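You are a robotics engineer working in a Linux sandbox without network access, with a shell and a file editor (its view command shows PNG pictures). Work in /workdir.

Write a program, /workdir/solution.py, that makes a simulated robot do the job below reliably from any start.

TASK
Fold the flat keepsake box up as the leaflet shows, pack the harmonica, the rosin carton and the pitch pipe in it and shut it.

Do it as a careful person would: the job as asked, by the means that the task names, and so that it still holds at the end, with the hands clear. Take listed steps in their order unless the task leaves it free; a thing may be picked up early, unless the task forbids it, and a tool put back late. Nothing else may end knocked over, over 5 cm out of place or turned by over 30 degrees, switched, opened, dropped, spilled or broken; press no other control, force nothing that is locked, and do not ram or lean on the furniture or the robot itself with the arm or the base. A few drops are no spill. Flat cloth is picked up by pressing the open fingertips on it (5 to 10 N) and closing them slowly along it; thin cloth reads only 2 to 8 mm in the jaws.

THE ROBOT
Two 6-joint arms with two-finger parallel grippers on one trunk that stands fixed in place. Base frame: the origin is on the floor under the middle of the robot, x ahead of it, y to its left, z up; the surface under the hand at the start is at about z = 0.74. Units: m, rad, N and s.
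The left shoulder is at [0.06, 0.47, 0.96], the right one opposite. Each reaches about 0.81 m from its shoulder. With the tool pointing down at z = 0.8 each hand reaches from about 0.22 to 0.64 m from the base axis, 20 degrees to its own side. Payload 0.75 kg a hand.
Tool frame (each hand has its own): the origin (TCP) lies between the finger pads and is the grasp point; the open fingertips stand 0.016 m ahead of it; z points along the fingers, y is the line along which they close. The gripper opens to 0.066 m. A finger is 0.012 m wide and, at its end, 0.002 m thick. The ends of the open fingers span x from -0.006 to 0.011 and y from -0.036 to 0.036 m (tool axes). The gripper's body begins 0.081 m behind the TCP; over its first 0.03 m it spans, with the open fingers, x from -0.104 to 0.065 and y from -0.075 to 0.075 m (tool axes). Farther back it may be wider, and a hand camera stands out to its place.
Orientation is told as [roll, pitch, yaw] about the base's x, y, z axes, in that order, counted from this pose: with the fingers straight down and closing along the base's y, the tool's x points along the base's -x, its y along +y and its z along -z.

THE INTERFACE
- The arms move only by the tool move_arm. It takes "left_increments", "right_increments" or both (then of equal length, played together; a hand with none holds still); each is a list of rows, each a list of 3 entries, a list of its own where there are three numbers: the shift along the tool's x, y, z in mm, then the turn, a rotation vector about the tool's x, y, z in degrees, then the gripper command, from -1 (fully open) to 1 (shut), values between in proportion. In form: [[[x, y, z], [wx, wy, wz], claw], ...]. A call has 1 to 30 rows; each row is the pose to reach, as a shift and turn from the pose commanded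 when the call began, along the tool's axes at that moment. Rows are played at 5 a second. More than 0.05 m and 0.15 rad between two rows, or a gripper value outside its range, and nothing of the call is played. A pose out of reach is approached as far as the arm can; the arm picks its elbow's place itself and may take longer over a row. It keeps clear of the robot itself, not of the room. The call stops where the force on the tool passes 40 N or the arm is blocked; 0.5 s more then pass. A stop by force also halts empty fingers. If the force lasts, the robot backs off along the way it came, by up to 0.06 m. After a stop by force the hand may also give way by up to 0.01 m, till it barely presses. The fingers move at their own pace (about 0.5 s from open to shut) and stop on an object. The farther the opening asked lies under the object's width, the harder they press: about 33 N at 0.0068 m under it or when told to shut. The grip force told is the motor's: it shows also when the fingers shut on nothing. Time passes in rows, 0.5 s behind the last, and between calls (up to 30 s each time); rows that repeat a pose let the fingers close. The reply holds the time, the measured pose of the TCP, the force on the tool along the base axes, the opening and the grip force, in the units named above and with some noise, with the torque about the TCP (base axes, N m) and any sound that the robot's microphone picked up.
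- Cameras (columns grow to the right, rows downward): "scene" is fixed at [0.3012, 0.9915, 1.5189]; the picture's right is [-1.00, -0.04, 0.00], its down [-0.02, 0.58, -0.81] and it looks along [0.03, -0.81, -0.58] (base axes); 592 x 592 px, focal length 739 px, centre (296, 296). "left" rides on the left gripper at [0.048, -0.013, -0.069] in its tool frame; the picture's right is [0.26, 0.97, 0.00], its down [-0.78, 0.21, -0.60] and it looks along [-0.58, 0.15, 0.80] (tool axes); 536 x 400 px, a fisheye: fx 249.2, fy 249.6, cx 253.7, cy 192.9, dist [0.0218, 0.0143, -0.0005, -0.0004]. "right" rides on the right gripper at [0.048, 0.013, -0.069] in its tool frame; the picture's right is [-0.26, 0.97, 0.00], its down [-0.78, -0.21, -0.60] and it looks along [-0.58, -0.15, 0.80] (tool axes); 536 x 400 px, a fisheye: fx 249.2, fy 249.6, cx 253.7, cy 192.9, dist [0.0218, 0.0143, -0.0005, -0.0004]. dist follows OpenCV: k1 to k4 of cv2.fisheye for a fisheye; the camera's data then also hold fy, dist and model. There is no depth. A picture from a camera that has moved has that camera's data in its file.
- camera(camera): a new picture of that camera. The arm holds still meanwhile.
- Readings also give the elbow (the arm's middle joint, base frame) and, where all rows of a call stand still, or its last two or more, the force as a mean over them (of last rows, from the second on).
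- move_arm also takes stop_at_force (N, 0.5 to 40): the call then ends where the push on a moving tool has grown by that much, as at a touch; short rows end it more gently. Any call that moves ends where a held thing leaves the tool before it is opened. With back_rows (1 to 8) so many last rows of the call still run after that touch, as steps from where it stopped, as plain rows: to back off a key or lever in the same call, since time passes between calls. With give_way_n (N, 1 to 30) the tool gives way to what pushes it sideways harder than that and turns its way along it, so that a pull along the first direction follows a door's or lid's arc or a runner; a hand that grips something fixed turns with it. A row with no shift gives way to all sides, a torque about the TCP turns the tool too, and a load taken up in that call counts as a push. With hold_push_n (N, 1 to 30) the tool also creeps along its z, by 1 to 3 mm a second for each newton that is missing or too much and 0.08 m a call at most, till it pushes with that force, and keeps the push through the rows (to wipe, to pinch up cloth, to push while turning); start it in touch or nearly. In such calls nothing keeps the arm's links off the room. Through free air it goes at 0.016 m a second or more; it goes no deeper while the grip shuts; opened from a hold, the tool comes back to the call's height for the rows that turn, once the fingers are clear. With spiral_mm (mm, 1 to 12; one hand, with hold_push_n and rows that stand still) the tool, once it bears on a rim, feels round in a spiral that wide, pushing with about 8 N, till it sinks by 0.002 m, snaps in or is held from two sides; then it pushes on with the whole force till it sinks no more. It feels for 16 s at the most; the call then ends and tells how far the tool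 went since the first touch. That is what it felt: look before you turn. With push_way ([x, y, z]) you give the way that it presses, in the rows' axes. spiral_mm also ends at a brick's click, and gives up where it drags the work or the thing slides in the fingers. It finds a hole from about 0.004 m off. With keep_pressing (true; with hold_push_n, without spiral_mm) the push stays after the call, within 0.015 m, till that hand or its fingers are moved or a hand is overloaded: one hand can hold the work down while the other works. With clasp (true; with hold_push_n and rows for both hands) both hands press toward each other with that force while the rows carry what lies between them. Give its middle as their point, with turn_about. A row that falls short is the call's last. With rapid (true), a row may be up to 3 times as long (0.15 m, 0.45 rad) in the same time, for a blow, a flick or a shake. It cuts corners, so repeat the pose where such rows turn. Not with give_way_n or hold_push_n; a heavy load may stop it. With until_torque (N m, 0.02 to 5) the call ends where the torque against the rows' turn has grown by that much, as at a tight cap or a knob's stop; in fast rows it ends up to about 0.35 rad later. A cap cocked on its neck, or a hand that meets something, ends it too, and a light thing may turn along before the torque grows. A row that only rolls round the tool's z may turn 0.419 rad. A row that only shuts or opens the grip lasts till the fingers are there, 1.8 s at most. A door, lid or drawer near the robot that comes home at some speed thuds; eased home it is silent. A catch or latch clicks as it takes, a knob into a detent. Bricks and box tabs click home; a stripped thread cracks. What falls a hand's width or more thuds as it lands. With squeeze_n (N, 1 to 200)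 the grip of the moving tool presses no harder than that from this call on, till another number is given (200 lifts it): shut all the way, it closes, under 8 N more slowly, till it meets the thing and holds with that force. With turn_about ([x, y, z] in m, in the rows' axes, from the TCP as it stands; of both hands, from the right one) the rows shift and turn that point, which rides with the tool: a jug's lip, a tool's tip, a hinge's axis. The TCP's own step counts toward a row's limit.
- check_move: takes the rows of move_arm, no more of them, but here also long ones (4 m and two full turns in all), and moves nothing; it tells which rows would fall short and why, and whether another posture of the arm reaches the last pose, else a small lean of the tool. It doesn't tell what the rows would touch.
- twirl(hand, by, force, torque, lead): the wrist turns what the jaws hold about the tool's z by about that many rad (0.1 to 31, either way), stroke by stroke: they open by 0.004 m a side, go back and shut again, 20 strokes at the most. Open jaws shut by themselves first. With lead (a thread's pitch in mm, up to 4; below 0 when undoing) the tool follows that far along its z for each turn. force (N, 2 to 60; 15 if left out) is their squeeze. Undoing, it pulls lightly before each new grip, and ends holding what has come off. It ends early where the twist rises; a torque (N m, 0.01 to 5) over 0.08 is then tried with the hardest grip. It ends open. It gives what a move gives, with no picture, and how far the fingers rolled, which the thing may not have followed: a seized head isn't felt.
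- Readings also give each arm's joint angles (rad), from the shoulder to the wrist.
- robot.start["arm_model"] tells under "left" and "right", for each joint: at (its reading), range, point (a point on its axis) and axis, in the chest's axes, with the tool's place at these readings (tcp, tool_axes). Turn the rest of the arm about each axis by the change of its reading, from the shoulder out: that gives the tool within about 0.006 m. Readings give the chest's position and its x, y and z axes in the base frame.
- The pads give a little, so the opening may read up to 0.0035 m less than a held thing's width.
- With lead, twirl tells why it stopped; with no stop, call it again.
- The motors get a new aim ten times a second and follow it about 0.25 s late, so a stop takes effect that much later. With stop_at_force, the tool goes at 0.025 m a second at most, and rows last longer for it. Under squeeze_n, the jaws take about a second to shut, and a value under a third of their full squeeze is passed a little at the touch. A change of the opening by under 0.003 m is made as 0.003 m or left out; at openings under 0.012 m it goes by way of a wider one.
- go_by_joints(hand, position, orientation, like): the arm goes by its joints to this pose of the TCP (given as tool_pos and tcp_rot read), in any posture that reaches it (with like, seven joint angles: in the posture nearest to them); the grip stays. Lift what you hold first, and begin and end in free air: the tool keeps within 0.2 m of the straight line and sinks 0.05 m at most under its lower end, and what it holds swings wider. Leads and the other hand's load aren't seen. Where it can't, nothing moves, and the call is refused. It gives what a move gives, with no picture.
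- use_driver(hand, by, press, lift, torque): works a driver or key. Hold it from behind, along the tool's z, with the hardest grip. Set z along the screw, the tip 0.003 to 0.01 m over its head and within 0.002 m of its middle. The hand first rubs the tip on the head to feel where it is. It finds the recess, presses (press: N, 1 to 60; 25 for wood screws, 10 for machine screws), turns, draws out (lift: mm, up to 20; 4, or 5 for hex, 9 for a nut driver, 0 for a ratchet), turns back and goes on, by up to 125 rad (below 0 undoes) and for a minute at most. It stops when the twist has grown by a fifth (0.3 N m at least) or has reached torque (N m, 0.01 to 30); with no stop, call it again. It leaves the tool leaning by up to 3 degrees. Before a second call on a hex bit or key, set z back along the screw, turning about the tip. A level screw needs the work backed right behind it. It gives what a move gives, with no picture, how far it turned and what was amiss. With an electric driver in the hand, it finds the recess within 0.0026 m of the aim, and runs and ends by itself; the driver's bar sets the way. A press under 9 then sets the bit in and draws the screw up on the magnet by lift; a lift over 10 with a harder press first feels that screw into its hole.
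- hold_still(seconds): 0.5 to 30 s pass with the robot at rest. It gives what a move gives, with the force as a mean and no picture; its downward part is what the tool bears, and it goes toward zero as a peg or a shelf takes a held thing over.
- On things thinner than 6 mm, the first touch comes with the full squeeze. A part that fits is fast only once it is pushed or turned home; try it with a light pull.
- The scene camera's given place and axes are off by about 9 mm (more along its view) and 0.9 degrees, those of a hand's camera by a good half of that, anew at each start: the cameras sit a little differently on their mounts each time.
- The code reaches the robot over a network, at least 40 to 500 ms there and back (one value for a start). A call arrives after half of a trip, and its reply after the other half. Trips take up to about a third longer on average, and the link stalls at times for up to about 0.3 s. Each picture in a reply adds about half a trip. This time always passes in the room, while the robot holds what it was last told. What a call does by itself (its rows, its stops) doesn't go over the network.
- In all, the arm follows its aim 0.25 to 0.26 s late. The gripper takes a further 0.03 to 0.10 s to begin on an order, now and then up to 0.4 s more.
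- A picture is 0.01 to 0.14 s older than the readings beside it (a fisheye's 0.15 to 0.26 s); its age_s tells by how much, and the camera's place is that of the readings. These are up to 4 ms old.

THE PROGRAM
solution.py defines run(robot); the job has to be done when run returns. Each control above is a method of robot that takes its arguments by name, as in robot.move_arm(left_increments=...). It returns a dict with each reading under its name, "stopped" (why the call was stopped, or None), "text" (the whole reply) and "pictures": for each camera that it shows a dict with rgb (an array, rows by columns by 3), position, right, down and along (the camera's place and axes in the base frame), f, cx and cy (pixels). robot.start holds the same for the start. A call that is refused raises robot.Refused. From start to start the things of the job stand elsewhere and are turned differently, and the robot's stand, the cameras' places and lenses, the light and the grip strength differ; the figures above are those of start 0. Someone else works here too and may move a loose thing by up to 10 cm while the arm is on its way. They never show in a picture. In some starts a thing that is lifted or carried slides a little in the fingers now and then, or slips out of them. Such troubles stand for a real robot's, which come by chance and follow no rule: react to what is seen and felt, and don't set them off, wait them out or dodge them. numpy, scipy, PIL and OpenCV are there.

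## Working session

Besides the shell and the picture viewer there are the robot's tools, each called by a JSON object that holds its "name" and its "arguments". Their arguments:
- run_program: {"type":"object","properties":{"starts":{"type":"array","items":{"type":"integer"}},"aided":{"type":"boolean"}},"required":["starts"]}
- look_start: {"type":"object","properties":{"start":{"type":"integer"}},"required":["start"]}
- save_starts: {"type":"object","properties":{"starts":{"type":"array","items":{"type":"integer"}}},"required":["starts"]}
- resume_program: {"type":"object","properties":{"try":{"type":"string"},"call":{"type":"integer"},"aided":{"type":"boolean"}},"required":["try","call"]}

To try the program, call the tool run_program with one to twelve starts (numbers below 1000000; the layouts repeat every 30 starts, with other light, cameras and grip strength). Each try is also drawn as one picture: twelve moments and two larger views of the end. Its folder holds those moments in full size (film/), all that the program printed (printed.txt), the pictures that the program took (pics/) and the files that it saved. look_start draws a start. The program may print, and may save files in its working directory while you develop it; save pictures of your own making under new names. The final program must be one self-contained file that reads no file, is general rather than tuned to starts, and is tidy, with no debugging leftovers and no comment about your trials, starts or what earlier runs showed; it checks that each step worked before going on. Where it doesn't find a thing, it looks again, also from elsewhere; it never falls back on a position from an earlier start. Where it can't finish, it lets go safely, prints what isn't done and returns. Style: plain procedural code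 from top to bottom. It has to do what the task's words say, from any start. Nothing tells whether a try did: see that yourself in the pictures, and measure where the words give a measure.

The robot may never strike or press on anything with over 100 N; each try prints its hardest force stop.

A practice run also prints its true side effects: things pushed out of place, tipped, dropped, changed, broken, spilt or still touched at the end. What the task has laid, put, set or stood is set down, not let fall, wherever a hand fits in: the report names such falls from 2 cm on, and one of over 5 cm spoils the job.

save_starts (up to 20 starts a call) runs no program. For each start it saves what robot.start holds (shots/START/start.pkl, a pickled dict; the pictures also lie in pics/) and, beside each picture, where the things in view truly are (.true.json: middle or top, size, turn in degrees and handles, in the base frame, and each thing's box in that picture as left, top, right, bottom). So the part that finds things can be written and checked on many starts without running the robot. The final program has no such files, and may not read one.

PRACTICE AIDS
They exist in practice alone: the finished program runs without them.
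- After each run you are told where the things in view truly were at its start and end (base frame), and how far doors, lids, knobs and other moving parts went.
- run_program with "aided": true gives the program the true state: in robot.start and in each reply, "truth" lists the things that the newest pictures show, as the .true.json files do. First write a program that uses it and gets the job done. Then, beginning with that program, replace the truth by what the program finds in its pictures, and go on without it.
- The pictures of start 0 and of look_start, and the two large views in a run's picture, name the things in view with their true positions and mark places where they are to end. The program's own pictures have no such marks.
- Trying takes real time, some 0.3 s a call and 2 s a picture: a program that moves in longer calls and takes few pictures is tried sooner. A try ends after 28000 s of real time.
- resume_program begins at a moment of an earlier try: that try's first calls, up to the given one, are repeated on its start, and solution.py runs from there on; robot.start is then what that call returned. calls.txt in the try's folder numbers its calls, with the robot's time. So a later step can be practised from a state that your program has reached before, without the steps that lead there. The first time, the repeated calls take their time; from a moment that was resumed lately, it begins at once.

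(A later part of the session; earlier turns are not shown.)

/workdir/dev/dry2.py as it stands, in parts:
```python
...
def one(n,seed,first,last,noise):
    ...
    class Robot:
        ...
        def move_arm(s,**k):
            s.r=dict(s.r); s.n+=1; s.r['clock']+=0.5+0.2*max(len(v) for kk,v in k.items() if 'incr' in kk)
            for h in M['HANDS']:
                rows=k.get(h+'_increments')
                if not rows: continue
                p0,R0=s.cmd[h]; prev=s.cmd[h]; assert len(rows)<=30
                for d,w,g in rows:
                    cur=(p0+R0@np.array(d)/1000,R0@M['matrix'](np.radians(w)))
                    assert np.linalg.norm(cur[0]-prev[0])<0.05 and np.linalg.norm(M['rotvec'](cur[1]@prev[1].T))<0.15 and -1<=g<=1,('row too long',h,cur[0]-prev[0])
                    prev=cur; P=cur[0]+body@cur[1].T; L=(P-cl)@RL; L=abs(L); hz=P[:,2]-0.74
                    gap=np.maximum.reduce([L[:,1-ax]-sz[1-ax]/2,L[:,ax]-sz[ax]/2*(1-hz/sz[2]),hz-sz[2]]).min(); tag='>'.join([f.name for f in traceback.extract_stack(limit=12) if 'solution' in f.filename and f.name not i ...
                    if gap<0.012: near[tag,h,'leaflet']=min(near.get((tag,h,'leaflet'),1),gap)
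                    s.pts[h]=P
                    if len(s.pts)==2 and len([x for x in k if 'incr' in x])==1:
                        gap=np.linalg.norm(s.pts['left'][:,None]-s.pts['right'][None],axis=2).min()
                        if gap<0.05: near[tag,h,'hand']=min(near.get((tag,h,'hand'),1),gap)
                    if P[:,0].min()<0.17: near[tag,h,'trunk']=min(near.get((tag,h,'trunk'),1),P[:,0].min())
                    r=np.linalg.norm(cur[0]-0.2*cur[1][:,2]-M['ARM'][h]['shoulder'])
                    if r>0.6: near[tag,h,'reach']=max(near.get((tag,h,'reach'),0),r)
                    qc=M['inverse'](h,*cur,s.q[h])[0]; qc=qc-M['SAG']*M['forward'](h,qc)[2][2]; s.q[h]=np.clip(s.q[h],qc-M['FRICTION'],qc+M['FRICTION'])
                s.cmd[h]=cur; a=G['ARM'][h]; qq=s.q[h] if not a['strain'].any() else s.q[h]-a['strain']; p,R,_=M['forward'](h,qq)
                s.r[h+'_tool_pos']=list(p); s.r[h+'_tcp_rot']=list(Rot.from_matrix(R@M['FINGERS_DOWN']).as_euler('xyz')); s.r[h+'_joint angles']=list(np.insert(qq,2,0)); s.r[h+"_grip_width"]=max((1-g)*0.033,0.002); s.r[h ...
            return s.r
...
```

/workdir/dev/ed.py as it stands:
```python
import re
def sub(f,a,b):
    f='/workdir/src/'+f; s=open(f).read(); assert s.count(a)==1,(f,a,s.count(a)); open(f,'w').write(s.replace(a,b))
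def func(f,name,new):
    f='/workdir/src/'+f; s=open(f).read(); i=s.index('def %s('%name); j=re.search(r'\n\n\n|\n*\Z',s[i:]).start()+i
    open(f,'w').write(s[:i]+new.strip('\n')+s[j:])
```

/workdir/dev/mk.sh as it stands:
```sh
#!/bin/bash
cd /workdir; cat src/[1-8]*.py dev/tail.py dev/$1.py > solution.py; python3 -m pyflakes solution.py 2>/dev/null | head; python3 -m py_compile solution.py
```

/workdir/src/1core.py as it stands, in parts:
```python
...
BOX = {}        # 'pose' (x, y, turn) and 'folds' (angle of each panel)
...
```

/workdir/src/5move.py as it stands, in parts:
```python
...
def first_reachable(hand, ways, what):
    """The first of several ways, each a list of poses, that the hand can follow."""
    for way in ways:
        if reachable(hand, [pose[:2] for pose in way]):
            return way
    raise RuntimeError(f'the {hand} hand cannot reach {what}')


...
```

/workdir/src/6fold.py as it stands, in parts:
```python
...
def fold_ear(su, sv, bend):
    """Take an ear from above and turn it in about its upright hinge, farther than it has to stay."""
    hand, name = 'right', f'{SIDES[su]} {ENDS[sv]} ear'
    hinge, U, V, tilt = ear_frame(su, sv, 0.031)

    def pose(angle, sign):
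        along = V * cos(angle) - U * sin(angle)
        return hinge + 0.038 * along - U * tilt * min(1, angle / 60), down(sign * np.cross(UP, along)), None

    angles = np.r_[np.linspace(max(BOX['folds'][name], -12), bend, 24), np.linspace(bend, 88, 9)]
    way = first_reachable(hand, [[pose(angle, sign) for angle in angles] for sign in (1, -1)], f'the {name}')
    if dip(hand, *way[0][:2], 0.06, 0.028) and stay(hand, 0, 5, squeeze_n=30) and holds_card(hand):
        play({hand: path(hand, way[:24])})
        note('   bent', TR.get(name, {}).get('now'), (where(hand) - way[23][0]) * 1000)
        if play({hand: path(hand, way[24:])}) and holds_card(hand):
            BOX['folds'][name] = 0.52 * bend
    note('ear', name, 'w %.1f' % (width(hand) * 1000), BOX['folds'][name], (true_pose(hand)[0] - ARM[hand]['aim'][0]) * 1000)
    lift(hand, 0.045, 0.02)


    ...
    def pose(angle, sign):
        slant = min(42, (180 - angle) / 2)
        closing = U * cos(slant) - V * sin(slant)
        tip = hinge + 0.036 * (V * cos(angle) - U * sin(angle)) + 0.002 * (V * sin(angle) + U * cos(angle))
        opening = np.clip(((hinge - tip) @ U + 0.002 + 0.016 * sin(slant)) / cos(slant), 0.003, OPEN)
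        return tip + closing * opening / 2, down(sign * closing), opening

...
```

```bash
cd /workdir; python3 - <<'E'
exec(open('/workdir/dev/ed.py').read())
sub('6fold.py','''    angles = np.r_[np.linspace(max(BOX['folds'][name], -12), bend, 24), np.linspace(bend, 88, 9)]
    way = first_reachable(hand, [[pose(angle, sign) for angle in angles] for sign in (1, -1)], f'the {name}')
''','''    sweeps = [np.r_[np.linspace(max(BOX['folds'][name], first), bend, 24), np.linspace(bend, 88, 9)] for first in (-12, -5, 3)]
    way = first_reachable(hand, [[pose(angle, sign) for angle in sweep] for sweep in sweeps for sign in (1, -1)], f'the {name}')
''')
E
dev/mk.sh x2; sed -i "s/tag='>'.join(\[f.name for f in traceback.extract_stack(limit=12)/tag=G['NOW'].get('tag','')+':'+'>'.join([f.name for f in traceback.extract_stack(limit=12)/" dev/dry2.py; (timeout 550 python3 dev/dry2.py box 24 9 2>&1 | cut -c1-1800 | tail -40) & (timeout 550 python3 dev/dry2.py box 29 39 2>&1 | cut -c1-1800 | tail -40); wait
```

```text
 rake harmonica pack
DONE 
24 24 858 moves 1479 s {'far:crease>stroke right trunk': 0.161, 'ears:fold_ear>dip>over right hand': 0.026, 'ears:fold_ears>fold_ear>dip right hand': 0.032, 'ears:fold_ears>fold_ear right hand': 0.015, 'ears:fold_ears>fold_ear>lift right hand': 0.031, 'ears:fold_ear>dip>arrive right hand': 0.046, 'ears:fold_ears>withdraw>lift right hand': 0.05, 'front:close_front>roll_wall left hand': 0.022, 'front:close_front>lift right hand': 0.04, 'front:close_front>seat_tabs right hand': 0.013, 'front:close_front>seat_tabs>arrive right hand': 0.013, 'front:close_front>seat_tabs left hand': 0.039, 'front:close_front>seat_tabs>lift right hand': 0.025, 'front:close_front>lift left hand': 0.015, 'front:close_front left hand': 0.046, 'stand:stand_lid>start_lid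 right hand': 0.049, 'shut:shut>enter_wings>together right trunk': 0.165, 'shut:shut>tuck_flap left hand': 0.04, 'shut:shut>tuck_flap right hand': 0.031}
DONE 
9 9 937 moves 1616 s {'far:crease>stroke>over right leaflet': 0.01, 'far:crease>stroke>arrive right leaflet': -0.015, 'far:crease>stroke right leaflet': -0.02, 'far:crease>stroke>lift right leaflet': 0.004, 'far:crease>stroke>press right leaflet': -0.003, 'near:bring_box>shift>arrive right leaflet': -0.022, 'near:crease>bring_box>shift right leaflet': -0.022, 'near:bring_box>shift>lift right leaflet': -0.019, 'near:look_over>look>point_camera right leaflet': 0.002, 'near:crease>stroke right leaflet': 0.003, 'ears:bring_box>shift>over right leaflet': 0.003, 'ears:bring_box>shift>arrive right leaflet': -0.013, 'ears:fold_ears>bring_box>shift right leaflet': -0.013, 'ears:bring_box>shift>lift right leaflet': 0.012, 'ears:fold_ears>crimp_ear>dip right leaflet': 0.007, 'ears:fold_ears>crimp_ear right leaflet': -0.003, 'ears:fold_ears>crimp_ear>lift right leaflet': 0.011, 'ears:fold_ear>dip>over right hand': 0.026, 'ears:fold_ear>dip>arrive right hand': 0.038, 'ears:fold_ears>fold_ear>dip right hand': 0.022, 'ears:fold_ears>fold_ear right hand': 0.016, 'ears:fold_ears>fold_ear>lift right hand': 0.032, 'ears:fold_ear>dip>over right leaflet': 0.01, 'ears:fold_ear>dip>arrive right leaflet': 0.005, 'ears:fold_ears>fold_ear>dip right leaflet': -0.005, 'ears:fold_ears>fold_ear right leaflet': -0.005, 'front:bring_box>shift>over right leaflet': -0.009, 'front:bring_box>shift>arrive right leaflet': -0.025, 'front:crease>bring_box>shift right leaflet': -0.025, 'front:bring_box>shift>lift right leaflet': 0.012, 'front:close_front>bring_box>shift right leaflet': -0.004, 'front:close_front>roll_wall left hand': 0.02, 'front:close_front>lift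 right hand': 0.038, 'front:close_front>seat_tabs right hand': 0.013, 'front:close_front>seat_tabs>arrive right hand': 0.012, 'front:close_front>seat_
DONE 
29 29 937 moves 1615 s {'ears:fold_ear>dip>over right hand': 0.025, 'ears:fold_ear>dip>arrive right hand': 0.044, 'ears:fold_ears>fold_ear>dip right hand': 0.023, 'ears:fold_ears>fold_ear right hand': 0.015, 'ears:fold_ears>fold_ear>lift right hand': 0.031, 'ears:fold_ears>withdraw>lift right hand': 0.05, 'front:close_front>roll_wall left hand': 0.021, 'front:close_front>lift right hand': 0.037, 'front:close_front>seat_tabs right hand': 0.014, 'front:close_front>seat_tabs>arrive right hand': 0.013, 'front:close_front>seat_tabs left hand': 0.041, 'front:close_front>seat_tabs>lift right hand': 0.026, 'front:close_front>lift left hand': 0.015, 'front:close_front left hand': 0.046, 'stand:stand_lid>start_lid right hand': 0.049, 'shut:shut>enter_wings>together right trunk': 0.168, 'shut:shut>tuck_flap left hand': 0.04, 'shut:shut>tuck_flap right hand': 0.031}
DONE 
9 39 934 moves 1629 s {'far:crease>stroke>arrive right leaflet': 0.011, 'far:crease>stroke right leaflet': 0.007, 'far:crease>stroke right trunk': 0.157, 'near:bring_box>shift>arrive right leaflet': -0.022, 'near:crease>bring_box>shift right leaflet': -0.022, 'near:bring_box>shift>lift right leaflet': -0.019, 'near:look_over>look>point_camera right leaflet': 0.002, 'near:crease>stroke right leaflet': -0.012, 'ears:bring_box>shift>over right leaflet': -0.013, 'ears:bring_box>shift>arrive right leaflet': -0.03, 'ears:fold_ears>bring_box>shift right leaflet': -0.03, 'ears:bring_box>shift>lift right leaflet': 0.011, 'ears:fold_ears>crimp_ear right leaflet': 0.01, 'ears:fold_ear>dip>over right hand': 0.025, 'ears:fold_ear>dip>arrive right hand': 0.044, 'ears:fold_ears>fold_ear>dip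 right hand': 0.023, 'ears:fold_ears>fold_ear right hand': 0.015, 'ears:fold_ears>fold_ear>lift right hand': 0.031, 'ears:fold_ears>fold_ear>dip right leaflet': 0.008, 'ears:fold_ears>fold_ear right leaflet': 0.008, 'ears:fold_ears>withdraw>lift right hand': 0.05, 'front:bring_box>shift>arrive right leaflet': -0.003, 'front:crease>bring_box>shift right leaflet': -0.003, 'front:bring_box>shift>lift right leaflet': 0.011, 'front:close_front>bring_box>shift right leaflet': 0.0, 'front:close_front>roll_wall left hand': 0.02, 'front:close_front>lift right hand': 0.038, 'front:close_front>seat_tabs right hand': 0.015, 'front:close_front>seat_tabs>arrive right hand': 0.012, 'front:close_front>seat_tabs left hand': 0.039, 'front:close_front>seat_tabs>lift right hand': 0.025, 'front:close_front>lift left hand': 0.016, 'front:close_front left hand': 0.045, 'flap:bring_box>shift>arrive right leaflet': -0.004, 'flap:crease>bring_box>shift right leaflet': -0.003, 'flap:bring_box>shift>lift right leaflet': 0.0, '
```

```bash
cd /workdir; python3 dev/layouts.py | cut -c1-110; dev/mk.sh x4
```

```text
0 no box leaflet
1 box [0.367, -0.103] 15.0 tent [[0.54, -0.21], [0.59, 0.21]] []
2 no box leaflet
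3 no box leaflet
4 no box leaflet
5 box [0.328, -0.158] 5.0 tent [[0.58, -0.38], [0.58, 0.04]] []
6 no box leaflet
7 no box leaflet
8 no box leaflet
9 box [0.266, -0.166] 4.0 tent [[0.51, 0.09], [0.52, -0.33]] []
10 no box leaflet
11 no box leaflet
12 no box leaflet
13 no box leaflet
14 no box leaflet
15 no box leaflet
16 no box leaflet
17 no box leaflet
18 no box leaflet
19 no box leaflet
20 box [0.345, -0.132] 2.0 tent [[0.52, 0.16], [0.57, -0.25]] []
21 no box leaflet
22 no box leaflet
23 no box leaflet
24 no box leaflet
25 no box leaflet
26 box [0.302, -0.053] -10.0 tent [[0.54, 0.25], [0.57, -0.17]] []
27 no box leaflet
28 no box leaflet
29 no box leaflet
```

{"name": "run_program", "arguments": {"starts": [9,12,24,29,3,7], "aided": true}}

```text
start 9: the program ran to its end; ended at 1361 s after 822 calls; force stops 7, the hardest at 42 N; side effects: none; picture: runs/066_start9/film.png
truly, at the start (base frame, m): flat keepsake box middle [0.266, -0.166, 0.741], turned -176.0 degrees; harmonica middle [0.488, 0.268, 0.749], turned -59.0 degrees; flat keepsake box inside top [0.266, -0.167, 0.743], turned -176.0 degrees; rosin carton middle [0.448, 0.147, 0.749], turned 127.0 degrees; pitch pipe middle [0.295, 0.222, 0.748], turned 163.0 degrees; flat keepsake box left front ear middle [0.374, -0.035, 0.741], turned to -0.0 degrees (shut 90.0, open 0.0); flat keepsake box left side middle [0.383, -0.158, 0.741], turned to 0.0 degrees (shut 90.0, open 0.0); flat keepsake box front wall middle [0.257, -0.044, 0.741], turned to -0.0 degrees (shut 90.0, open 0.0); flat keepsake box wall top middle [0.255, -0.015, 0.741], turned to -0.0 degrees (shut 90.0, open 0.0); flat keepsake box inner wall middle [0.253, 0.013, 0.741], turned to 0.0 degrees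 (shut 90.0, open 0.0); box leaflet middle [0.609, -0.117, 0.873], turned -89.0 degrees; flat keepsake box left back ear middle [0.391, -0.279, 0.741], turned to 0.0 degrees (shut 90.0, open 0.0); flat keepsake box right side middle [0.149, -0.174, 0.741], turned to 0.0 degrees (shut 90.0, open 0.0); flat keepsake box back wall middle [0.274, -0.288, 0.741], turned to -0.0 degrees (shut 90.0, open 0.0); flat keepsake box right back ear middle [0.157, -0.295, 0.741], turned to 0.0 degrees (shut 90.0, open 0.0); flat keepsake box left lid wing middle [0.389, -0.4, 0.741], turned to 0.0 degrees (shut 90.0, open 0.0)
truly, at the end (base frame, m): flat keepsake box middle [0.31, -0.138, 0.742], turned -180.0 degrees; harmonica middle [0.488, 0.268, 0.749], turned -59.0 degrees; flat keepsake box inside top [0.31, -0.14, 0.743], turned -180.0 degrees; rosin carton middle [0.448, 0.147, 0.749], turned 127.0 degrees; pitch pipe middle [0.295, 0.222, 0.748], turned 163.0 degrees; flat keepsake box left front ear middle [0.38, -0.04, 0.774], turned to 81.4 degrees (shut 90.0, open 0.0); flat keepsake box inner wall middle [0.309, 0.012, 0.799], turned to 39.2 degrees (shut 90.0, open 0.0); flat keepsake box left side middle [0.409, -0.137, 0.766], turned to 73.4 degrees (shut 90.0, open 0.0); flat keepsake box wall top middle [0.309, 0.003, 0.773], turned to 0.9 degrees (shut 90.0, open 0.0); flat keepsake box front wall middle [0.309, -0.021, 0.756], turned to 35.4 degrees (shut 90.0, open 0.0); flat keepsake box right front ear middle [0.238, -0.042, 0.774], turned to 82.7 degrees (shut 90.0, open 0.0); flat keepsake box left back ear middle [0.382, -0.228, 0.774], turned to 94.5 degrees (shut 90.0, open 0.0); flat keepsake box right side middle [0.211, -0.139, 0.766], turned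 to 73.3 degrees (shut 90.0, open 0.0); flat keepsake box right back ear middle [0.239, -0.229, 0.774], turned to 96.2 degrees (shut 90.0, open 0.0); box leaflet middle [0.609, -0.117, 0.873], turned -89.0 degrees; flat keepsake box back wall middle [0.311, -0.26, 0.742], turned to -0.0 degrees (shut 90.0, open 0.0)
truly, parts that move: flat keepsake box left front ear turns from 90 (shut) to 0 (open) degrees: -0 at the start, -32.2 to 152.1 on the way, 81.4 at the end; flat keepsake box left side turns from 90 (shut) to 0 (open) degrees: 0 at the start, 0 to 148.1 on the way, 73.4 at the end; flat keepsake box front wall turns from 90 (shut) to 0 (open) degrees: -0 at the start, -3.2 to 104.6 on the way, 35.4 at the end; flat keepsake box wall top turns from 90 (shut) to 0 (open) degrees: -0 at the start, -0.1 to 13.7 on the way, 0.9 at the end; flat keepsake box inner wall turns from 90 (shut) to 0 (open) degrees: 0 at the start, 0 to 79.1 on the way, 39.2 at the end; flat keepsake box left back ear turns from 90 (shut) to 0 (open) degrees: 0 at the start, -32.1 to 172 on the way, 94.5 at the end; flat keepsake box right side turns from 90 (shut) to 0 (open) degrees: 0 at the start, 0 to 143.4 on the way, 73.3 at the end; flat keepsake box back wall turns from 90 (shut) to 0 (open) degrees: -0 at the start, -3 to 0.7 on the way, -0 at the end
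FAILED front RuntimeError('the box was lost from sight')

start 12: the program ran to its end; ended at 1592 s after 959 calls; force stops 7, the hardest at 41 N; side effects: none; picture: runs/066_start12/film.png
truly, at the start (base frame, m): flat keepsake box middle [0.31, -0.047, 0.741], turned -146.0 degrees; harmonica middle [0.48, 0.153, 0.749], turned 68.0 degrees; flat keepsake box inside top [0.311, -0.049, 0.743], turned -146.0 degrees; rosin carton middle [0.387, 0.316, 0.749], turned 28.0 degrees; pitch pipe middle [0.274, 0.313, 0.748], turned 2.0 degrees; flat keepsake box left side middle [0.407, 0.019, 0.741], turned to 0.0 degrees (shut 90.0, open 0.0); flat keepsake box back wall middle [0.378, -0.148, 0.741], turned to -0.0 degrees (shut 90.0, open 0.0); flat keepsake box left back ear middle [0.475, -0.082, 0.741], turned to 0.0 degrees (shut 90.0, open 0.0); flat keepsake box front wall middle [0.241, 0.054, 0.741], turned to -0.0 degrees (shut 90.0, open 0.0); flat keepsake box right side middle [0.213, -0.113, 0.741], turned to 0.0 degrees (shut 90.0, open 0.0); flat keepsake box left front ear middle [0.338, 0.12, 0.741], turned to -0.0 degrees (shut 90.0, open 0.0); flat keepsake box wall top middle [0.225, 0.078, 0.741], turned to -0.0 degrees (shut 90.0, open 0.0); flat keepsake box right back ear middle [0.281, -0.214, 0.741], turned to 0.0 degrees (shut 90.0, open 0.0); flat keepsake box inner wall middle [0.209, 0.101, 0.741], turned to 0.0 degrees (shut 90.0, open 0.0); flat keepsake box right front ear middle [0.144, -0.011, 0.741], turned to -0.0 degrees (shut 90.0, open 0.0); flat keepsake box lid middle [0.444, -0.245, 0.741], turned to 0.0 degrees (shut 90.0, open 0.0)
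truly, at the end (base frame, m): flat keepsake box middle [0.32, -0.218, 0.742], turned 180.0 degrees; harmonica middle [0.48, 0.153, 0.749], turned 68.0 degrees; flat keepsake box inside top [0.32, -0.22, 0.743], turned 180.0 degrees; rosin carton middle [0.387, 0.316, 0.749], turned 28.0 degrees; pitch pipe middle [0.274, 0.313, 0.748], turned 2.0 degrees; flat keepsake box inner wall middle [0.321, -0.088, 0.815], turned to 27.3 degrees (shut 90.0, open 0.0); flat keepsake box wall top middle [0.321, -0.092, 0.787], turned to 0.9 degrees (shut 90.0, open 0.0); flat keepsake box front wall middle [0.321, -0.108, 0.763], turned to 56.7 degrees (shut 90.0, open 0.0); flat keepsake box right front ear middle [0.246, -0.122, 0.776], turned to 84.0 degrees (shut 90.0, open 0.0); flat keepsake box left front ear middle [0.393, -0.122, 0.775], turned to 84.0 degrees (shut 90.0, open 0.0); flat keepsake box right side middle [0.219, -0.218, 0.765], turned to 67.0 degrees (shut 90.0, open 0.0); flat keepsake box left side middle [0.421, -0.219, 0.766], turned to 70.6 degrees (shut 90.0, open 0.0); flat keepsake box right back ear middle [0.245, -0.308, 0.776], turned to 96.2 degrees (shut 90.0, open 0.0); flat keepsake box left back ear middle [0.393, -0.31, 0.775], turned to 93.9 degrees (shut 90.0, open 0.0); flat keepsake box back wall middle [0.32, -0.341, 0.742], turned to -0.0 degrees (shut 90.0, open 0.0); box leaflet middle [0.675, -0.151, 0.873], turned -76.0 degrees
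truly, parts that move: flat keepsake box left side turns from 90 (shut) to 0 (open) degrees: 0 at the start, 0 to 147.8 on the way, 70.6 at the end; flat keepsake box back wall turns from 90 (shut) to 0 (open) degrees: -0 at the start, -1.5 to 0.7 on the way, -0 at the end; flat keepsake box left back ear turns from 90 (shut) to 0 (open) degrees: 0 at the start, -30.6 to 172 on the way, 93.9 at the end; flat keepsake box front wall turns from 90 (shut) to 0 (open) degrees: -0 at the start, -2 to 106.6 on the way, 56.7 at the end; flat keepsake box right side turns from 90 (shut) to 0 (open) degrees: 0 at the start, 0 to 145 on the way, 67 at the end; flat keepsake box left front ear turns from 90 (shut) to 0 (open) degrees: -0 at the start, -30.6 to 151.4 on the way, 84 at the end; flat keepsake box wall top turns from 90 (shut) to 0 (open) degrees: -0 at the start, -0.4 to 14.5 on the way, 0.9 at the end; flat keepsake box right back ear turns from 90 (shut) to 0 (open) degrees: 0 at the start, -22.7 to 172 on the way, 96.2 at the end
FAILED front RuntimeError('the box was lost from sight')

start 24: the program ran to its end; ended at 2391 s after 1221 calls; force stops 6, the hardest at 40 N; side effects: none; picture: runs/066_start24/film.png
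truly, at the start (base frame, m): flat keepsake box middle [0.404, -0.26, 0.741], turned 149.0 degrees; harmonica middle [0.514, 0.024, 0.749], turned 46.0 degrees; flat keepsake box inside top [0.403, -0.261, 0.743], turned 149.0 degrees; rosin carton middle [0.311, -0.008, 0.749], turned -177.0 degrees; pitch pipe middle [0.417, 0.154, 0.748], turned -145.0 degrees; flat keepsake box right side middle [0.303, -0.2, 0.741], turned to 0.0 degrees (shut 90.0, open 0.0); flat keepsake box right back ear middle [0.241, -0.304, 0.741], turned to 0.0 degrees (shut 90.0, open 0.0); flat keepsake box right front ear middle [0.366, -0.095, 0.741], turned to -0.0 degrees (shut 90.0, open 0.0); flat keepsake box back wall middle [0.341, -0.365, 0.741], turned to -0.0 degrees (shut 90.0, open 0.0); flat keepsake box front wall middle [0.466, -0.155, 0.741], turned to -0.0 degrees (shut 90.0, open 0.0); flat keepsake box wall top middle [0.481, -0.13, 0.741], turned to -0.0 degrees (shut 90.0, open 0.0); flat keepsake box left side middle [0.504, -0.32, 0.741], turned to 0.0 degrees (shut 90.0, open 0.0); flat keepsake box inner wall middle [0.495, -0.105, 0.741], turned to -0.0 degrees (shut 90.0, open 0.0); flat keepsake box left back ear middle [0.442, -0.424, 0.741], turned to 0.0 degrees (shut 90.0, open 0.0); flat keepsake box left front ear middle [0.567, -0.214, 0.741], turned to -0.0 degrees (shut 90.0, open 0.0); flat keepsake box right lid wing middle [0.187, -0.413, 0.741], turned to 0.0 degrees (shut 90.0, open 0.0)
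truly, at the end (base frame, m): flat keepsake box middle [0.324, -0.18, 0.742], turned 177.0 degrees; harmonica middle [0.302, 0.228, 0.749], turned -91.0 degrees; flat keepsake box inside top [0.324, -0.182, 0.743], turned 177.0 degrees; rosin carton middle [0.422, 0.286, 0.749], turned 90.0 degrees; pitch pipe middle [0.41, 0.172, 0.748], turned -146.0 degrees; flat keepsake box inner wall middle [0.33, -0.075, 0.798], turned to 72.2 degrees (shut 90.0, open 0.0); flat keepsake box right front ear middle [0.264, -0.079, 0.77], turned to 82.4 degrees (shut 90.0, open 0.0); flat keepsake box wall top middle [0.332, -0.052, 0.785], turned to 33.2 degrees (shut 90.0, open 0.0); flat keepsake box right side middle [0.23, -0.174, 0.767], turned to 83.6 degrees (shut 90.0, open 0.0); flat keepsake box front wall middle [0.331, -0.068, 0.762], turned to 51.9 degrees (shut 90.0, open 0.0); flat keepsake box left front ear middle [0.393, -0.088, 0.769], turned to 84.8 degrees (shut 90.0, open 0.0); flat keepsake box right back ear middle [0.253, -0.266, 0.77], turned to 95.3 degrees (shut 90.0, open 0.0); flat keepsake box left side middle [0.417, -0.185, 0.767], turned to 86.8 degrees (shut 90.0, open 0.0); flat keepsake box left back ear middle [0.383, -0.274, 0.769], turned to 95.2 degrees (shut 90.0, open 0.0); flat keepsake box back wall middle [0.317, -0.302, 0.742], turned to 0.0 degrees (shut 90.0, open 0.0); flat keepsake box lid middle [0.31, -0.419, 0.741], turned to -0.0 degrees (shut 90.0, open 0.0)
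truly, parts that move: flat keepsake box right side turns from 90 (shut) to 0 (open) degrees: 0 at the start, 0 to 146.5 on the way, 83.6 at the end; flat keepsake box right back ear turns from 90 (shut) to 0 (open) degrees: 0 at the start, -27.1 to 172 on the way, 95.3 at the end; flat keepsake box right front ear turns from 90 (shut) to 0 (open) degrees: -0 at the start, -27.1 to 151.2 on the way, 82.4 at the end; flat keepsake box back wall turns from 90 (shut) to 0 (open) degrees: -0 at the start, -1.8 to 0.8 on the way, 0 at the end; flat keepsake box front wall turns from 90 (shut) to 0 (open) degrees: -0 at the start, -2.5 to 91 on the way, 51.9 at the end; flat keepsake box wall top turns from 90 (shut) to 0 (open) degrees: -0 at the start, -0.1 to 60.7 on the way, 33.2 at the end; flat keepsake box left side turns from 90 (shut) to 0 (open) degrees: 0 at the start, 0 to 151.8 on the way, 86.8 at the end; flat keepsake box inner wall turns from 90 (shut) to 0 (open) degrees: -0 at the start, -0.6 to 122.3 on the way, 72.2 at the end
FAILED front RuntimeError('the tabs of the inner wall do not stay in their slots')

start 29: the program ran to its end; ended at 2155 s after 1169 calls; force stops 4, the hardest at 40 N; side effects: none; picture: runs/066_start29/film.png
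truly, at the start (base frame, m): flat keepsake box middle [0.396, -0.224, 0.741], turned 149.0 degrees; harmonica middle [0.529, 0.191, 0.749], turned -8.0 degrees; flat keepsake box inside top [0.395, -0.226, 0.743], turned 149.0 degrees; rosin carton middle [0.288, 0.107, 0.749], turned 131.0 degrees; pitch pipe middle [0.398, 0.121, 0.748], turned -25.0 degrees; flat keepsake box left side middle [0.496, -0.284, 0.741], turned to 0.0 degrees (shut 90.0, open 0.0); flat keepsake box back wall middle [0.333, -0.33, 0.741], turned to -0.0 degrees (shut 90.0, open 0.0); flat keepsake box left back ear middle [0.434, -0.389, 0.741], turned to 0.0 degrees (shut 90.0, open 0.0); flat keepsake box front wall middle [0.458, -0.119, 0.741], turned to -0.0 degrees (shut 90.0, open 0.0); flat keepsake box right side middle [0.295, -0.165, 0.741], turned to 0.0 degrees (shut 90.0, open 0.0); flat keepsake box left front ear middle [0.559, -0.179, 0.741], turned to -0.0 degrees (shut 90.0, open 0.0); flat keepsake box wall top middle [0.473, -0.094, 0.741], turned to -0.0 degrees (shut 90.0, open 0.0); flat keepsake box right back ear middle [0.233, -0.269, 0.741], turned to 0.0 degrees (shut 90.0, open 0.0); flat keepsake box inner wall middle [0.487, -0.07, 0.741], turned to 0.0 degrees (shut 90.0, open 0.0); flat keepsake box right front ear middle [0.357, -0.059, 0.741], turned to -0.0 degrees (shut 90.0, open 0.0); flat keepsake box lid middle [0.273, -0.43, 0.741], turned to 0.0 degrees (shut 90.0, open 0.0)
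truly, at the end (base frame, m): flat keepsake box middle [0.317, -0.169, 0.742], turned -180.0 degrees; harmonica middle [0.529, 0.191, 0.749], turned -8.0 degrees; flat keepsake box inside top [0.317, -0.171, 0.743], turned -180.0 degrees; rosin carton middle [0.299, 0.212, 0.749], turned 90.0 degrees; pitch pipe middle [0.398, 0.121, 0.748], turned -25.0 degrees; flat keepsake box inner wall middle [0.316, -0.062, 0.8], turned to 72.5 degrees (shut 90.0, open 0.0); flat keepsake box right front ear middle [0.253, -0.074, 0.769], turned to 84.9 degrees (shut 90.0, open 0.0); flat keepsake box wall top middle [0.316, -0.04, 0.785], turned to 27.5 degrees (shut 90.0, open 0.0); flat keepsake box right side middle [0.224, -0.169, 0.767], turned to 87.0 degrees (shut 90.0, open 0.0); flat keepsake box front wall middle [0.316, -0.057, 0.762], turned to 51.4 degrees (shut 90.0, open 0.0); flat keepsake box left front ear middle [0.381, -0.072, 0.77], turned to 83.0 degrees (shut 90.0, open 0.0); flat keepsake box right back ear middle [0.252, -0.257, 0.768], turned to 102.2 degrees (shut 90.0, open 0.0); flat keepsake box left side middle [0.411, -0.169, 0.767], turned to 84.5 degrees (shut 90.0, open 0.0); flat keepsake box left back ear middle [0.382, -0.26, 0.77], turned to 94.8 degrees (shut 90.0, open 0.0); flat keepsake box back wall middle [0.317, -0.292, 0.742], turned to -0.0 degrees (shut 90.0, open 0.0); flat keepsake box lid middle [0.317, -0.409, 0.741], turned to 0.0 degrees (shut 90.0, open 0.0)
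truly, parts that move: flat keepsake box left side turns from 90 (shut) to 0 (open) degrees: 0 at the start, 0 to 148.9 on the way, 84.5 at the end; flat keepsake box back wall turns from 90 (shut) to 0 (open) degrees: -0 at the start, -1.7 to 3.1 on the way, -0 at the end; flat keepsake box left back ear turns from 90 (shut) to 0 (open) degrees: 0 at the start, -35.3 to 172 on the way, 94.8 at the end; flat keepsake box front wall turns from 90 (shut) to 0 (open) degrees: -0 at the start, -1.7 to 91.6 on the way, 51.4 at the end; flat keepsake box right side turns from 90 (shut) to 0 (open) degrees: 0 at the start, 0 to 151.3 on the way, 87 at the end; flat keepsake box left front ear turns from 90 (shut) to 0 (open) degrees: -0 at the start, -35.4 to 150.6 on the way, 83 at the end; flat keepsake box wall top turns from 90 (shut) to 0 (open) degrees: -0 at the start, -0.1 to 60.7 on the way, 27.5 at the end; flat keepsake box right back ear turns from 90 (shut) to 0 (open) degrees: 0 at the start, -47.1 to 172 on the way, 102.2 at the end
FAILED front RuntimeError('the tabs of the inner wall do not stay in their slots')

start 3: the program ran to its end; ended at 1710 s after 1017 calls; force stops 1, the hardest at 40 N; side effects: none; picture: runs/066_start3/film.png
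truly, at the start (base frame, m): flat keepsake box middle [0.394, -0.153, 0.741], turned -174.0 degrees; harmonica middle [0.548, 0.129, 0.749], turned -175.0 degrees; flat keepsake box inside top [0.394, -0.155, 0.743], turned -174.0 degrees; rosin carton middle [0.328, 0.147, 0.749], turned 12.0 degrees; pitch pipe middle [0.407, 0.17, 0.748], turned 77.0 degrees; flat keepsake box right side middle [0.277, -0.166, 0.741], turned to 0.0 degrees (shut 90.0, open 0.0); flat keepsake box inner wall middle [0.374, 0.025, 0.741], turned to 0.0 degrees (shut 90.0, open 0.0); flat keepsake box wall top middle [0.377, -0.003, 0.741], turned to -0.0 degrees (shut 90.0, open 0.0); flat keepsake box right front ear middle [0.264, -0.044, 0.741], turned to -0.0 degrees (shut 90.0, open 0.0); flat keepsake box front wall middle [0.38, -0.032, 0.741], turned to -0.0 degrees (shut 90.0, open 0.0); flat keepsake box right back ear middle [0.29, -0.287, 0.741], turned to 0.0 degrees (shut 90.0, open 0.0); flat keepsake box back wall middle [0.407, -0.275, 0.741], turned to -0.0 degrees (shut 90.0, open 0.0); flat keepsake box left side middle [0.51, -0.141, 0.741], turned to 0.0 degrees (shut 90.0, open 0.0); flat keepsake box left front ear middle [0.497, -0.019, 0.741], turned to -0.0 degrees (shut 90.0, open 0.0); flat keepsake box left back ear middle [0.523, -0.262, 0.741], turned to 0.0 degrees (shut 90.0, open 0.0); flat keepsake box right lid wing middle [0.313, -0.406, 0.741], turned to 0.0 degrees (shut 90.0, open 0.0)
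truly, at the end (base frame, m): flat keepsake box middle [0.303, -0.179, 0.742], turned -179.0 degrees; harmonica middle [0.548, 0.129, 0.749], turned -175.0 degrees; flat keepsake box inside top [0.303, -0.18, 0.743], turned -179.0 degrees; rosin carton middle [0.328, 0.147, 0.749], turned 12.0 degrees; pitch pipe middle [0.407, 0.17, 0.748], turned 77.0 degrees; flat keepsake box right front ear middle [0.231, -0.092, 0.774], turned to 99.5 degrees (shut 90.0, open 0.0); flat keepsake box right side middle [0.205, -0.181, 0.766], turned to 74.8 degrees (shut 90.0, open 0.0); flat keepsake box inner wall middle [0.301, -0.064, 0.768], turned to 124.4 degrees (shut 90.0, open 0.0); flat keepsake box wall top middle [0.301, -0.043, 0.778], turned to 45.5 degrees (shut 90.0, open 0.0); flat keepsake box front wall middle [0.301, -0.062, 0.758], turned to 39.9 degrees (shut 90.0, open 0.0); flat keepsake box left front ear middle [0.373, -0.089, 0.774], turned to 99.1 degrees (shut 90.0, open 0.0); flat keepsake box right back ear middle [0.234, -0.27, 0.774], turned to 95.6 degrees (shut 90.0, open 0.0); flat keepsake box left side middle [0.402, -0.177, 0.766], turned to 72.9 degrees (shut 90.0, open 0.0); flat keepsake box left back ear middle [0.377, -0.268, 0.774], turned to 95.0 degrees (shut 90.0, open 0.0); flat keepsake box back wall middle [0.305, -0.301, 0.741], turned to -0.0 degrees (shut 90.0, open 0.0); flat keepsake box lid middle [0.308, -0.418, 0.741], turned to 0.0 degrees (shut 90.0, open 0.0)
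truly, parts that move: flat keepsake box right side turns from 90 (shut) to 0 (open) degrees: 0 at the start, 0 to 158.2 on the way, 74.8 at the end; flat keepsake box inner wall turns from 90 (shut) to 0 (open) degrees: 0 at the start, 0 to 135.3 on the way, 124.4 at the end; flat keepsake box wall top turns from 90 (shut) to 0 (open) degrees: -0 at the start, -0.1 to 60.5 on the way, 45.5 at the end; flat keepsake box right front ear turns from 90 (shut) to 0 (open) degrees: -0 at the start, -68.5 to 151.6 on the way, 99.5 at the end; flat keepsake box front wall turns from 90 (shut) to 0 (open) degrees: -0 at the start, -2.8 to 92.6 on the way, 39.9 at the end; flat keepsake box right back ear turns from 90 (shut) to 0 (open) degrees: 0 at the start, -68.5 to 172 on the way, 95.6 at the end; flat keepsake box back wall turns from 90 (shut) to 0 (open) degrees: -0 at the start, -1.6 to 1.2 on the way, -0 at the end; flat keepsake box left side turns from 90 (shut) to 0 (open) degrees: 0 at the start, 0 to 148.1 on the way, 72.9 at the end
FAILED front RuntimeError('the tabs of the inner wall do not stay in their slots')

start 7: the program ran to its end; ended at 1640 s after 981 calls; force stops 2, the hardest at 40 N; side effects: none; picture: runs/066_start7/film.png
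truly, at the start (base frame, m): flat keepsake box middle [0.469, -0.229, 0.741], turned 178.0 degrees; harmonica middle [0.629, 0.1, 0.749], turned -113.0 degrees; flat keepsake box inside top [0.469, -0.231, 0.743], turned 178.0 degrees; rosin carton middle [0.551, 0.075, 0.749], turned -156.0 degrees; pitch pipe middle [0.663, 0.234, 0.748], turned 153.0 degrees; flat keepsake box right side middle [0.352, -0.226, 0.741], turned to 0.0 degrees (shut 90.0, open 0.0); flat keepsake box right front ear middle [0.356, -0.104, 0.741], turned to -0.0 degrees (shut 90.0, open 0.0); flat keepsake box front wall middle [0.473, -0.107, 0.741], turned to -0.0 degrees (shut 90.0, open 0.0); flat keepsake box wall top middle [0.473, -0.078, 0.741], turned to -0.0 degrees (shut 90.0, open 0.0); flat keepsake box right back ear middle [0.349, -0.348, 0.741], turned to 0.0 degrees (shut 90.0, open 0.0); flat keepsake box inner wall middle [0.474, -0.05, 0.741], turned to 0.0 degrees (shut 90.0, open 0.0); folded recital t-shirt middle [0.509, 0.893, 0.792], turned -90.0 degrees; flat keepsake box back wall middle [0.466, -0.352, 0.741], turned to -0.0 degrees (shut 90.0, open 0.0); folded recital t-shirt middle [0.51, 0.888, 0.771], turned -89.0 degrees; flat keepsake box left side middle [0.586, -0.233, 0.741], turned to 0.0 degrees (shut 90.0, open 0.0); folded recital t-shirt middle [0.51, 0.894, 0.75], turned -91.0 degrees
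truly, at the end (base frame, m): flat keepsake box middle [0.311, -0.17, 0.742], turned -179.0 degrees; harmonica middle [0.629, 0.1, 0.749], turned -113.0 degrees; flat keepsake box inside top [0.312, -0.172, 0.743], turned -179.0 degrees; rosin carton middle [0.551, 0.075, 0.749], turned -156.0 degrees; pitch pipe middle [0.663, 0.234, 0.748], turned 153.0 degrees; flat keepsake box inner wall middle [0.31, -0.06, 0.804], turned to 69.6 degrees (shut 90.0, open 0.0); flat keepsake box right front ear middle [0.244, -0.073, 0.771], turned to 81.2 degrees (shut 90.0, open 0.0); flat keepsake box wall top middle [0.31, -0.041, 0.785], turned to 19.8 degrees (shut 90.0, open 0.0); flat keepsake box right side middle [0.216, -0.171, 0.767], turned to 81.9 degrees (shut 90.0, open 0.0); flat keepsake box front wall middle [0.31, -0.058, 0.762], turned to 52.2 degrees (shut 90.0, open 0.0); flat keepsake box left front ear middle [0.377, -0.072, 0.771], turned to 81.2 degrees (shut 90.0, open 0.0); flat keepsake box right back ear middle [0.246, -0.261, 0.771], turned to 95.3 degrees (shut 90.0, open 0.0); flat keepsake box left side middle [0.407, -0.169, 0.767], turned to 81.9 degrees (shut 90.0, open 0.0); flat keepsake box left back ear middle [0.38, -0.26, 0.771], turned to 94.3 degrees (shut 90.0, open 0.0); flat keepsake box back wall middle [0.313, -0.292, 0.741], turned to -0.0 degrees (shut 90.0, open 0.0); flat keepsake box lid middle [0.314, -0.409, 0.741], turned to 0.0 degrees (shut 90.0, open 0.0)
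truly, parts that move: flat keepsake box right side turns from 90 (shut) to 0 (open) degrees: 0 at the start, 0 to 143.9 on the way, 81.9 at the end; flat keepsake box right front ear turns from 90 (shut) to 0 (open) degrees: -0 at the start, -22.5 to 150.6 on the way, 81.2 at the end; flat keepsake box front wall turns from 90 (shut) to 0 (open) degrees: -0 at the start, -2.7 to 91.6 on the way, 52.2 at the end; flat keepsake box wall top turns from 90 (shut) to 0 (open) degrees: -0 at the start, -0.1 to 59.4 on the way, 19.8 at the end; flat keepsake box right back ear turns from 90 (shut) to 0 (open) degrees: 0 at the start, -22.5 to 172 on the way, 95.3 at the end; flat keepsake box inner wall turns from 90 (shut) to 0 (open) degrees: 0 at the start, 0 to 121.7 on the way, 69.6 at the end; flat keepsake box back wall turns from 90 (shut) to 0 (open) degrees: -0 at the start, -2.1 to 0.6 on the way, -0 at the end; flat keepsake box left side turns from 90 (shut) to 0 (open) degrees: 0 at the start, 0 to 146.4 on the way, 81.9 at the end
FAILED front RuntimeError('the tabs of the inner wall do not stay in their slots')
```

```bash
cd /workdir; for s in 9 12 3; do echo == $s; grep -E "TRIAL" runs/066_start$s/notes.txt | sed -E 's/^\[[^]]*\] TRIAL//; s/0\.([0-9]{1,2})0+ /0.\1 /' | sed -E 's/\(0 w[^)]*\) \(0 w/(0 w/g;s/\(0 w[^)]*\) \(0 w/(0 w/g;s/\(0 w[^)]*\) \(0 w/(0 w/g' | cut -c1-200; done
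```

```text
== 9
 0.55 11 27 table -1.2 F 16 | n2 lean -3.3 gap 0.66 inner 2.91 u -6.4 F 23 | (0 w57.3 g0.7 u-6.3 a0.2) (5 w57.1 g5.7 u-6.0 a5.9) (10 w56.8 g10.3 u-6.3 a10.9)
 0.00 11 27 table -1.2 F 17 | n2 lean -3.6 gap -0.04 inner 2.67 u -4.8 F 26 | (0 w54.2 g1.0 u-4.2 a0.7) (5 w54.0 g5.2 u-4.1 a5.2) (10 w53.8 g9.9 u-4.3 a10.4)
 1.200 11 27 table -0.9 F 15 | n2 lean -2.1 gap 1.25 inner 2.69 u -6.6 F 23 | (0 w53.1 g2.4 u-6.4 a0.0) (5 w52.6 g6.0 u-6.6 a4.0) (10 w52.4 g10.5 u-6.5 a9.0)
 0.55 7 27 table -1.2 F 20 | n2 lean -2.6 gap 0.81 inner 2.85 u -6.9 F 26 | (0 w58.5 g1.8 u-6.8 a0.8) (5 w58.2 g5.9 u-6.8 a5.6) (10 w50.0 g9.2 u-6.9 a0.0)
 0.55 16 27 table -1.0 F 18 | n1 lean -2.2 gap 0.76 inner 2.68 u -7.3 F 23 | (0 w57.5 g1.4 u-6.4 a0.8) (5 w57.3 g6.2 u-6.4 a5.9) (10 w57.0 g10.8 u-6.5 a11.0)
 0.55 22 27 table -1.3 F 20 | n2 lean -2.6 gap 0.55 inner 3.06 u -8.7 F 24 | (0 w58.0 g1.5 u-7.4 a0.6) (5 w52.2 g6.2 u-4.1 a5.4) (10 w43.7 g8.7 u-3.4 a0.0)
 -0.50 16 27 table -1.0 F 15 | n2 lean -3.7 gap -0.27 inner 2.55 u -5.8 F 23 | (0 w56.4 g0.1 u-3.5 a0.2) (5 w56.1 g4.6 u-3.4 a5.3) (10 w56.0 g9.9 u-3.8 a11.0)
 1.800 16 27 table -1.0 F 18 | n3 lean -1.7 gap 1.78 inner 2.77 u -6.0 F 26 | (0 w48.4 g2.7 u1.0 a0.1)
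 0.55 11 27 table -1.0 F 16 | n3 lean -2.6 gap 0.54 inner 2.72 u -7.3 F 27 | (0 w52.4 g1.8 u-7.1 a0.4) (5 w44.2 g4.9 u-7.2 a1.2)
== 12
 0.55 11 27 table -0.8 F 16 | n3 lean -2.7 gap 0.51 inner 2.85 u -7.7 F 27 | (0 w59.1 g1.2 u-7.8 a1.1) (5 w59.1 g5.7 u-7.9 a6.2) (10 w58.6 g10.5 u-7.6 a11.8)
 0.00 11 27 table -0.9 F 15 | n2 lean -3.6 gap -0.01 inner 2.92 u -6.1 F 24 | (0 w55.1 g0.8 u-5.0 a1.0) (5 w54.8 g4.9 u-5.0 a5.9) (10 w54.8 g9.4 u-5.9 a10.9)
 1.200 11 27 table -0.8 F 14 | n3 lean -2.7 gap 1.22 inner 2.78 u -5.6 F 26 | (0 w52.1 g2.1 u-5.6 a1.1) (5 w52.1 g5.5 u-5.6 a5.2) (10 w45.9 g8.6 u-5.4 a0.0)
 0.55 7 27 table -0.8 F 16 | n3 lean -2.6 gap 0.61 inner 2.87 u -8.2 F 26 | (0 w59.4 g1.6 u-8.1 a0.9) (5 w59.1 g5.5 u-8.2 a5.7) (10 w58.9 g10.5 u-8.4 a11.1)
 0.55 16 27 table -0.9 F 17 | n3 lean -2.7 gap 0.32 inner 2.77 u -7.1 F 30 | (0 w57.2 g1.1 u-6.9 a0.3) (5 w57.0 g5.5 u-7.0 a5.4) (10 w56.7 g10.2 u-7.1 a11.0)
 0.55 22 27 table -0.8 F 17 | n2 lean -2.3 gap 0.79 inner 2.65 u -6.6 F 24 | (0 w54.3 g1.7 u-6.2 a1.3) (5 w54.3 g5.7 u-6.0 a5.8) (10 w54.0 g9.9 u-6.1 a10.6)
 -0.50 16 27 table -0.8 F 14 | n3 lean -4.2 gap -0.49 inner 2.76 u -6.9 F 27 | (0 w58.9 g0.5 u-3.9 a1.0) (5 w58.9 g4.9 u-4.0 a5.8) (10 w58.6 g9.4 u-4.0 a11.0)
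 1.800 16 27 table -1.0 F 17 | n2 lean -2.0 gap 1.58 inner 3.12 u -6.6 F 25 | (0 w58.3 g2.3 u-6.7 a0.9) (5 w50.5 g5.6 u-6.5 a0.7) (10 w40.2 g8.7 u-6.9 a0.7)
 0.55 11 27 table -0.9 F 16 | n2 lean -3.4 gap 0.29 inner 2.95 u -7.1 F 25 | (0 w54.5 g1.3 u-7.4 a1.4) (5 w54.3 g5.0 u-7.3 a5.9) (10 w54.0 g9.3 u-7.4 a10.8)
== 3
 0.55 11 27 table -0.3 F 16 | n2 lean -2.5 gap 0.53 inner 2.55 u -7.0 F 24 | (0 w57.6 g1.4 u-6.9 a0.8) (5 w57.6 g5.1 u-7.1 a5.2) (10 w57.2 g9.9 u-7.2 a10.5)
 0.00 11 27 table -0.5 F 18 | n3 lean -2.9 gap -0.15 inner 2.55 u -7.3 F 27 | (0 w55.5 g0.4 u-6.7 a-0.0) (5 w55.3 g4.9 u-6.7 a5.3) (10 w55.1 g9.4 u-6.5 a10.3)
 1.200 11 27 table -0.5 F 16 | n2 lean -1.2 gap 1.12 inner 2.49 u -8.2 F 25 | (0 w55.1 g1.9 u-8.4 a0.5) (5 w54.3 g6.3 u-8.4 a4.6) (10 w54.3 g10.5 u-8.5 a9.5)
 0.55 7 27 table -0.5 F 18 | n2 lean -2.5 gap 0.67 inner 2.69 u -7.4 F 25 | (0 w58.7 g1.0 u-7.4 a0.4) (5 w58.5 g5.9 u-7.4 a6.0) (10 w58.3 g10.2 u-7.6 a11.0)
 0.55 16 27 table -0.5 F 16 | n2 lean -2.2 gap 0.45 inner 2.54 u -8.7 F 25 | (0 w57.4 g1.6 u-8.4 a0.8) (5 w57.2 g5.9 u-8.4 a6.0) (10 w56.8 g10.5 u-8.6 a11.2)
 0.55 22 27 table -0.4 F 19 | n2 lean -2.0 gap 0.61 inner 2.51 u -8.5 F 25 | (0 w54.9 g1.2 u-7.1 a0.8) (5 w54.7 g5.1 u-7.5 a5.6) (10 w54.5 g9.8 u-7.8 a10.8)
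 -0.50 16 27 table -0.4 F 17 | n2 lean -3.2 gap -0.31 inner 2.38 u -8.3 F 25 | (0 w59.7 g0.0 u-6.4 a0.7) (5 w59.7 g4.8 u-6.8 a5.6) (10 w59.3 g9.7 u-7.1 a11.5)
 1.800 16 27 table -0.5 F 22 | n2 lean -0.4 gap 2.00 inner 2.63 u -7.8 F 26 | (0 w44.3 g2.6 u-6.3 a0.0)
 0.55 11 27 table -0.6 F 17 | n2 lean -2.9 gap 0.54 inner 2.82 u -7.2 F 23 | (0 w64.6 g0.4 u-7.1 a0.1) (5 w64.2 g5.9 u-7.1 a6.5) (10 w63.8 g11.0 u-7.3 a12.4)
```

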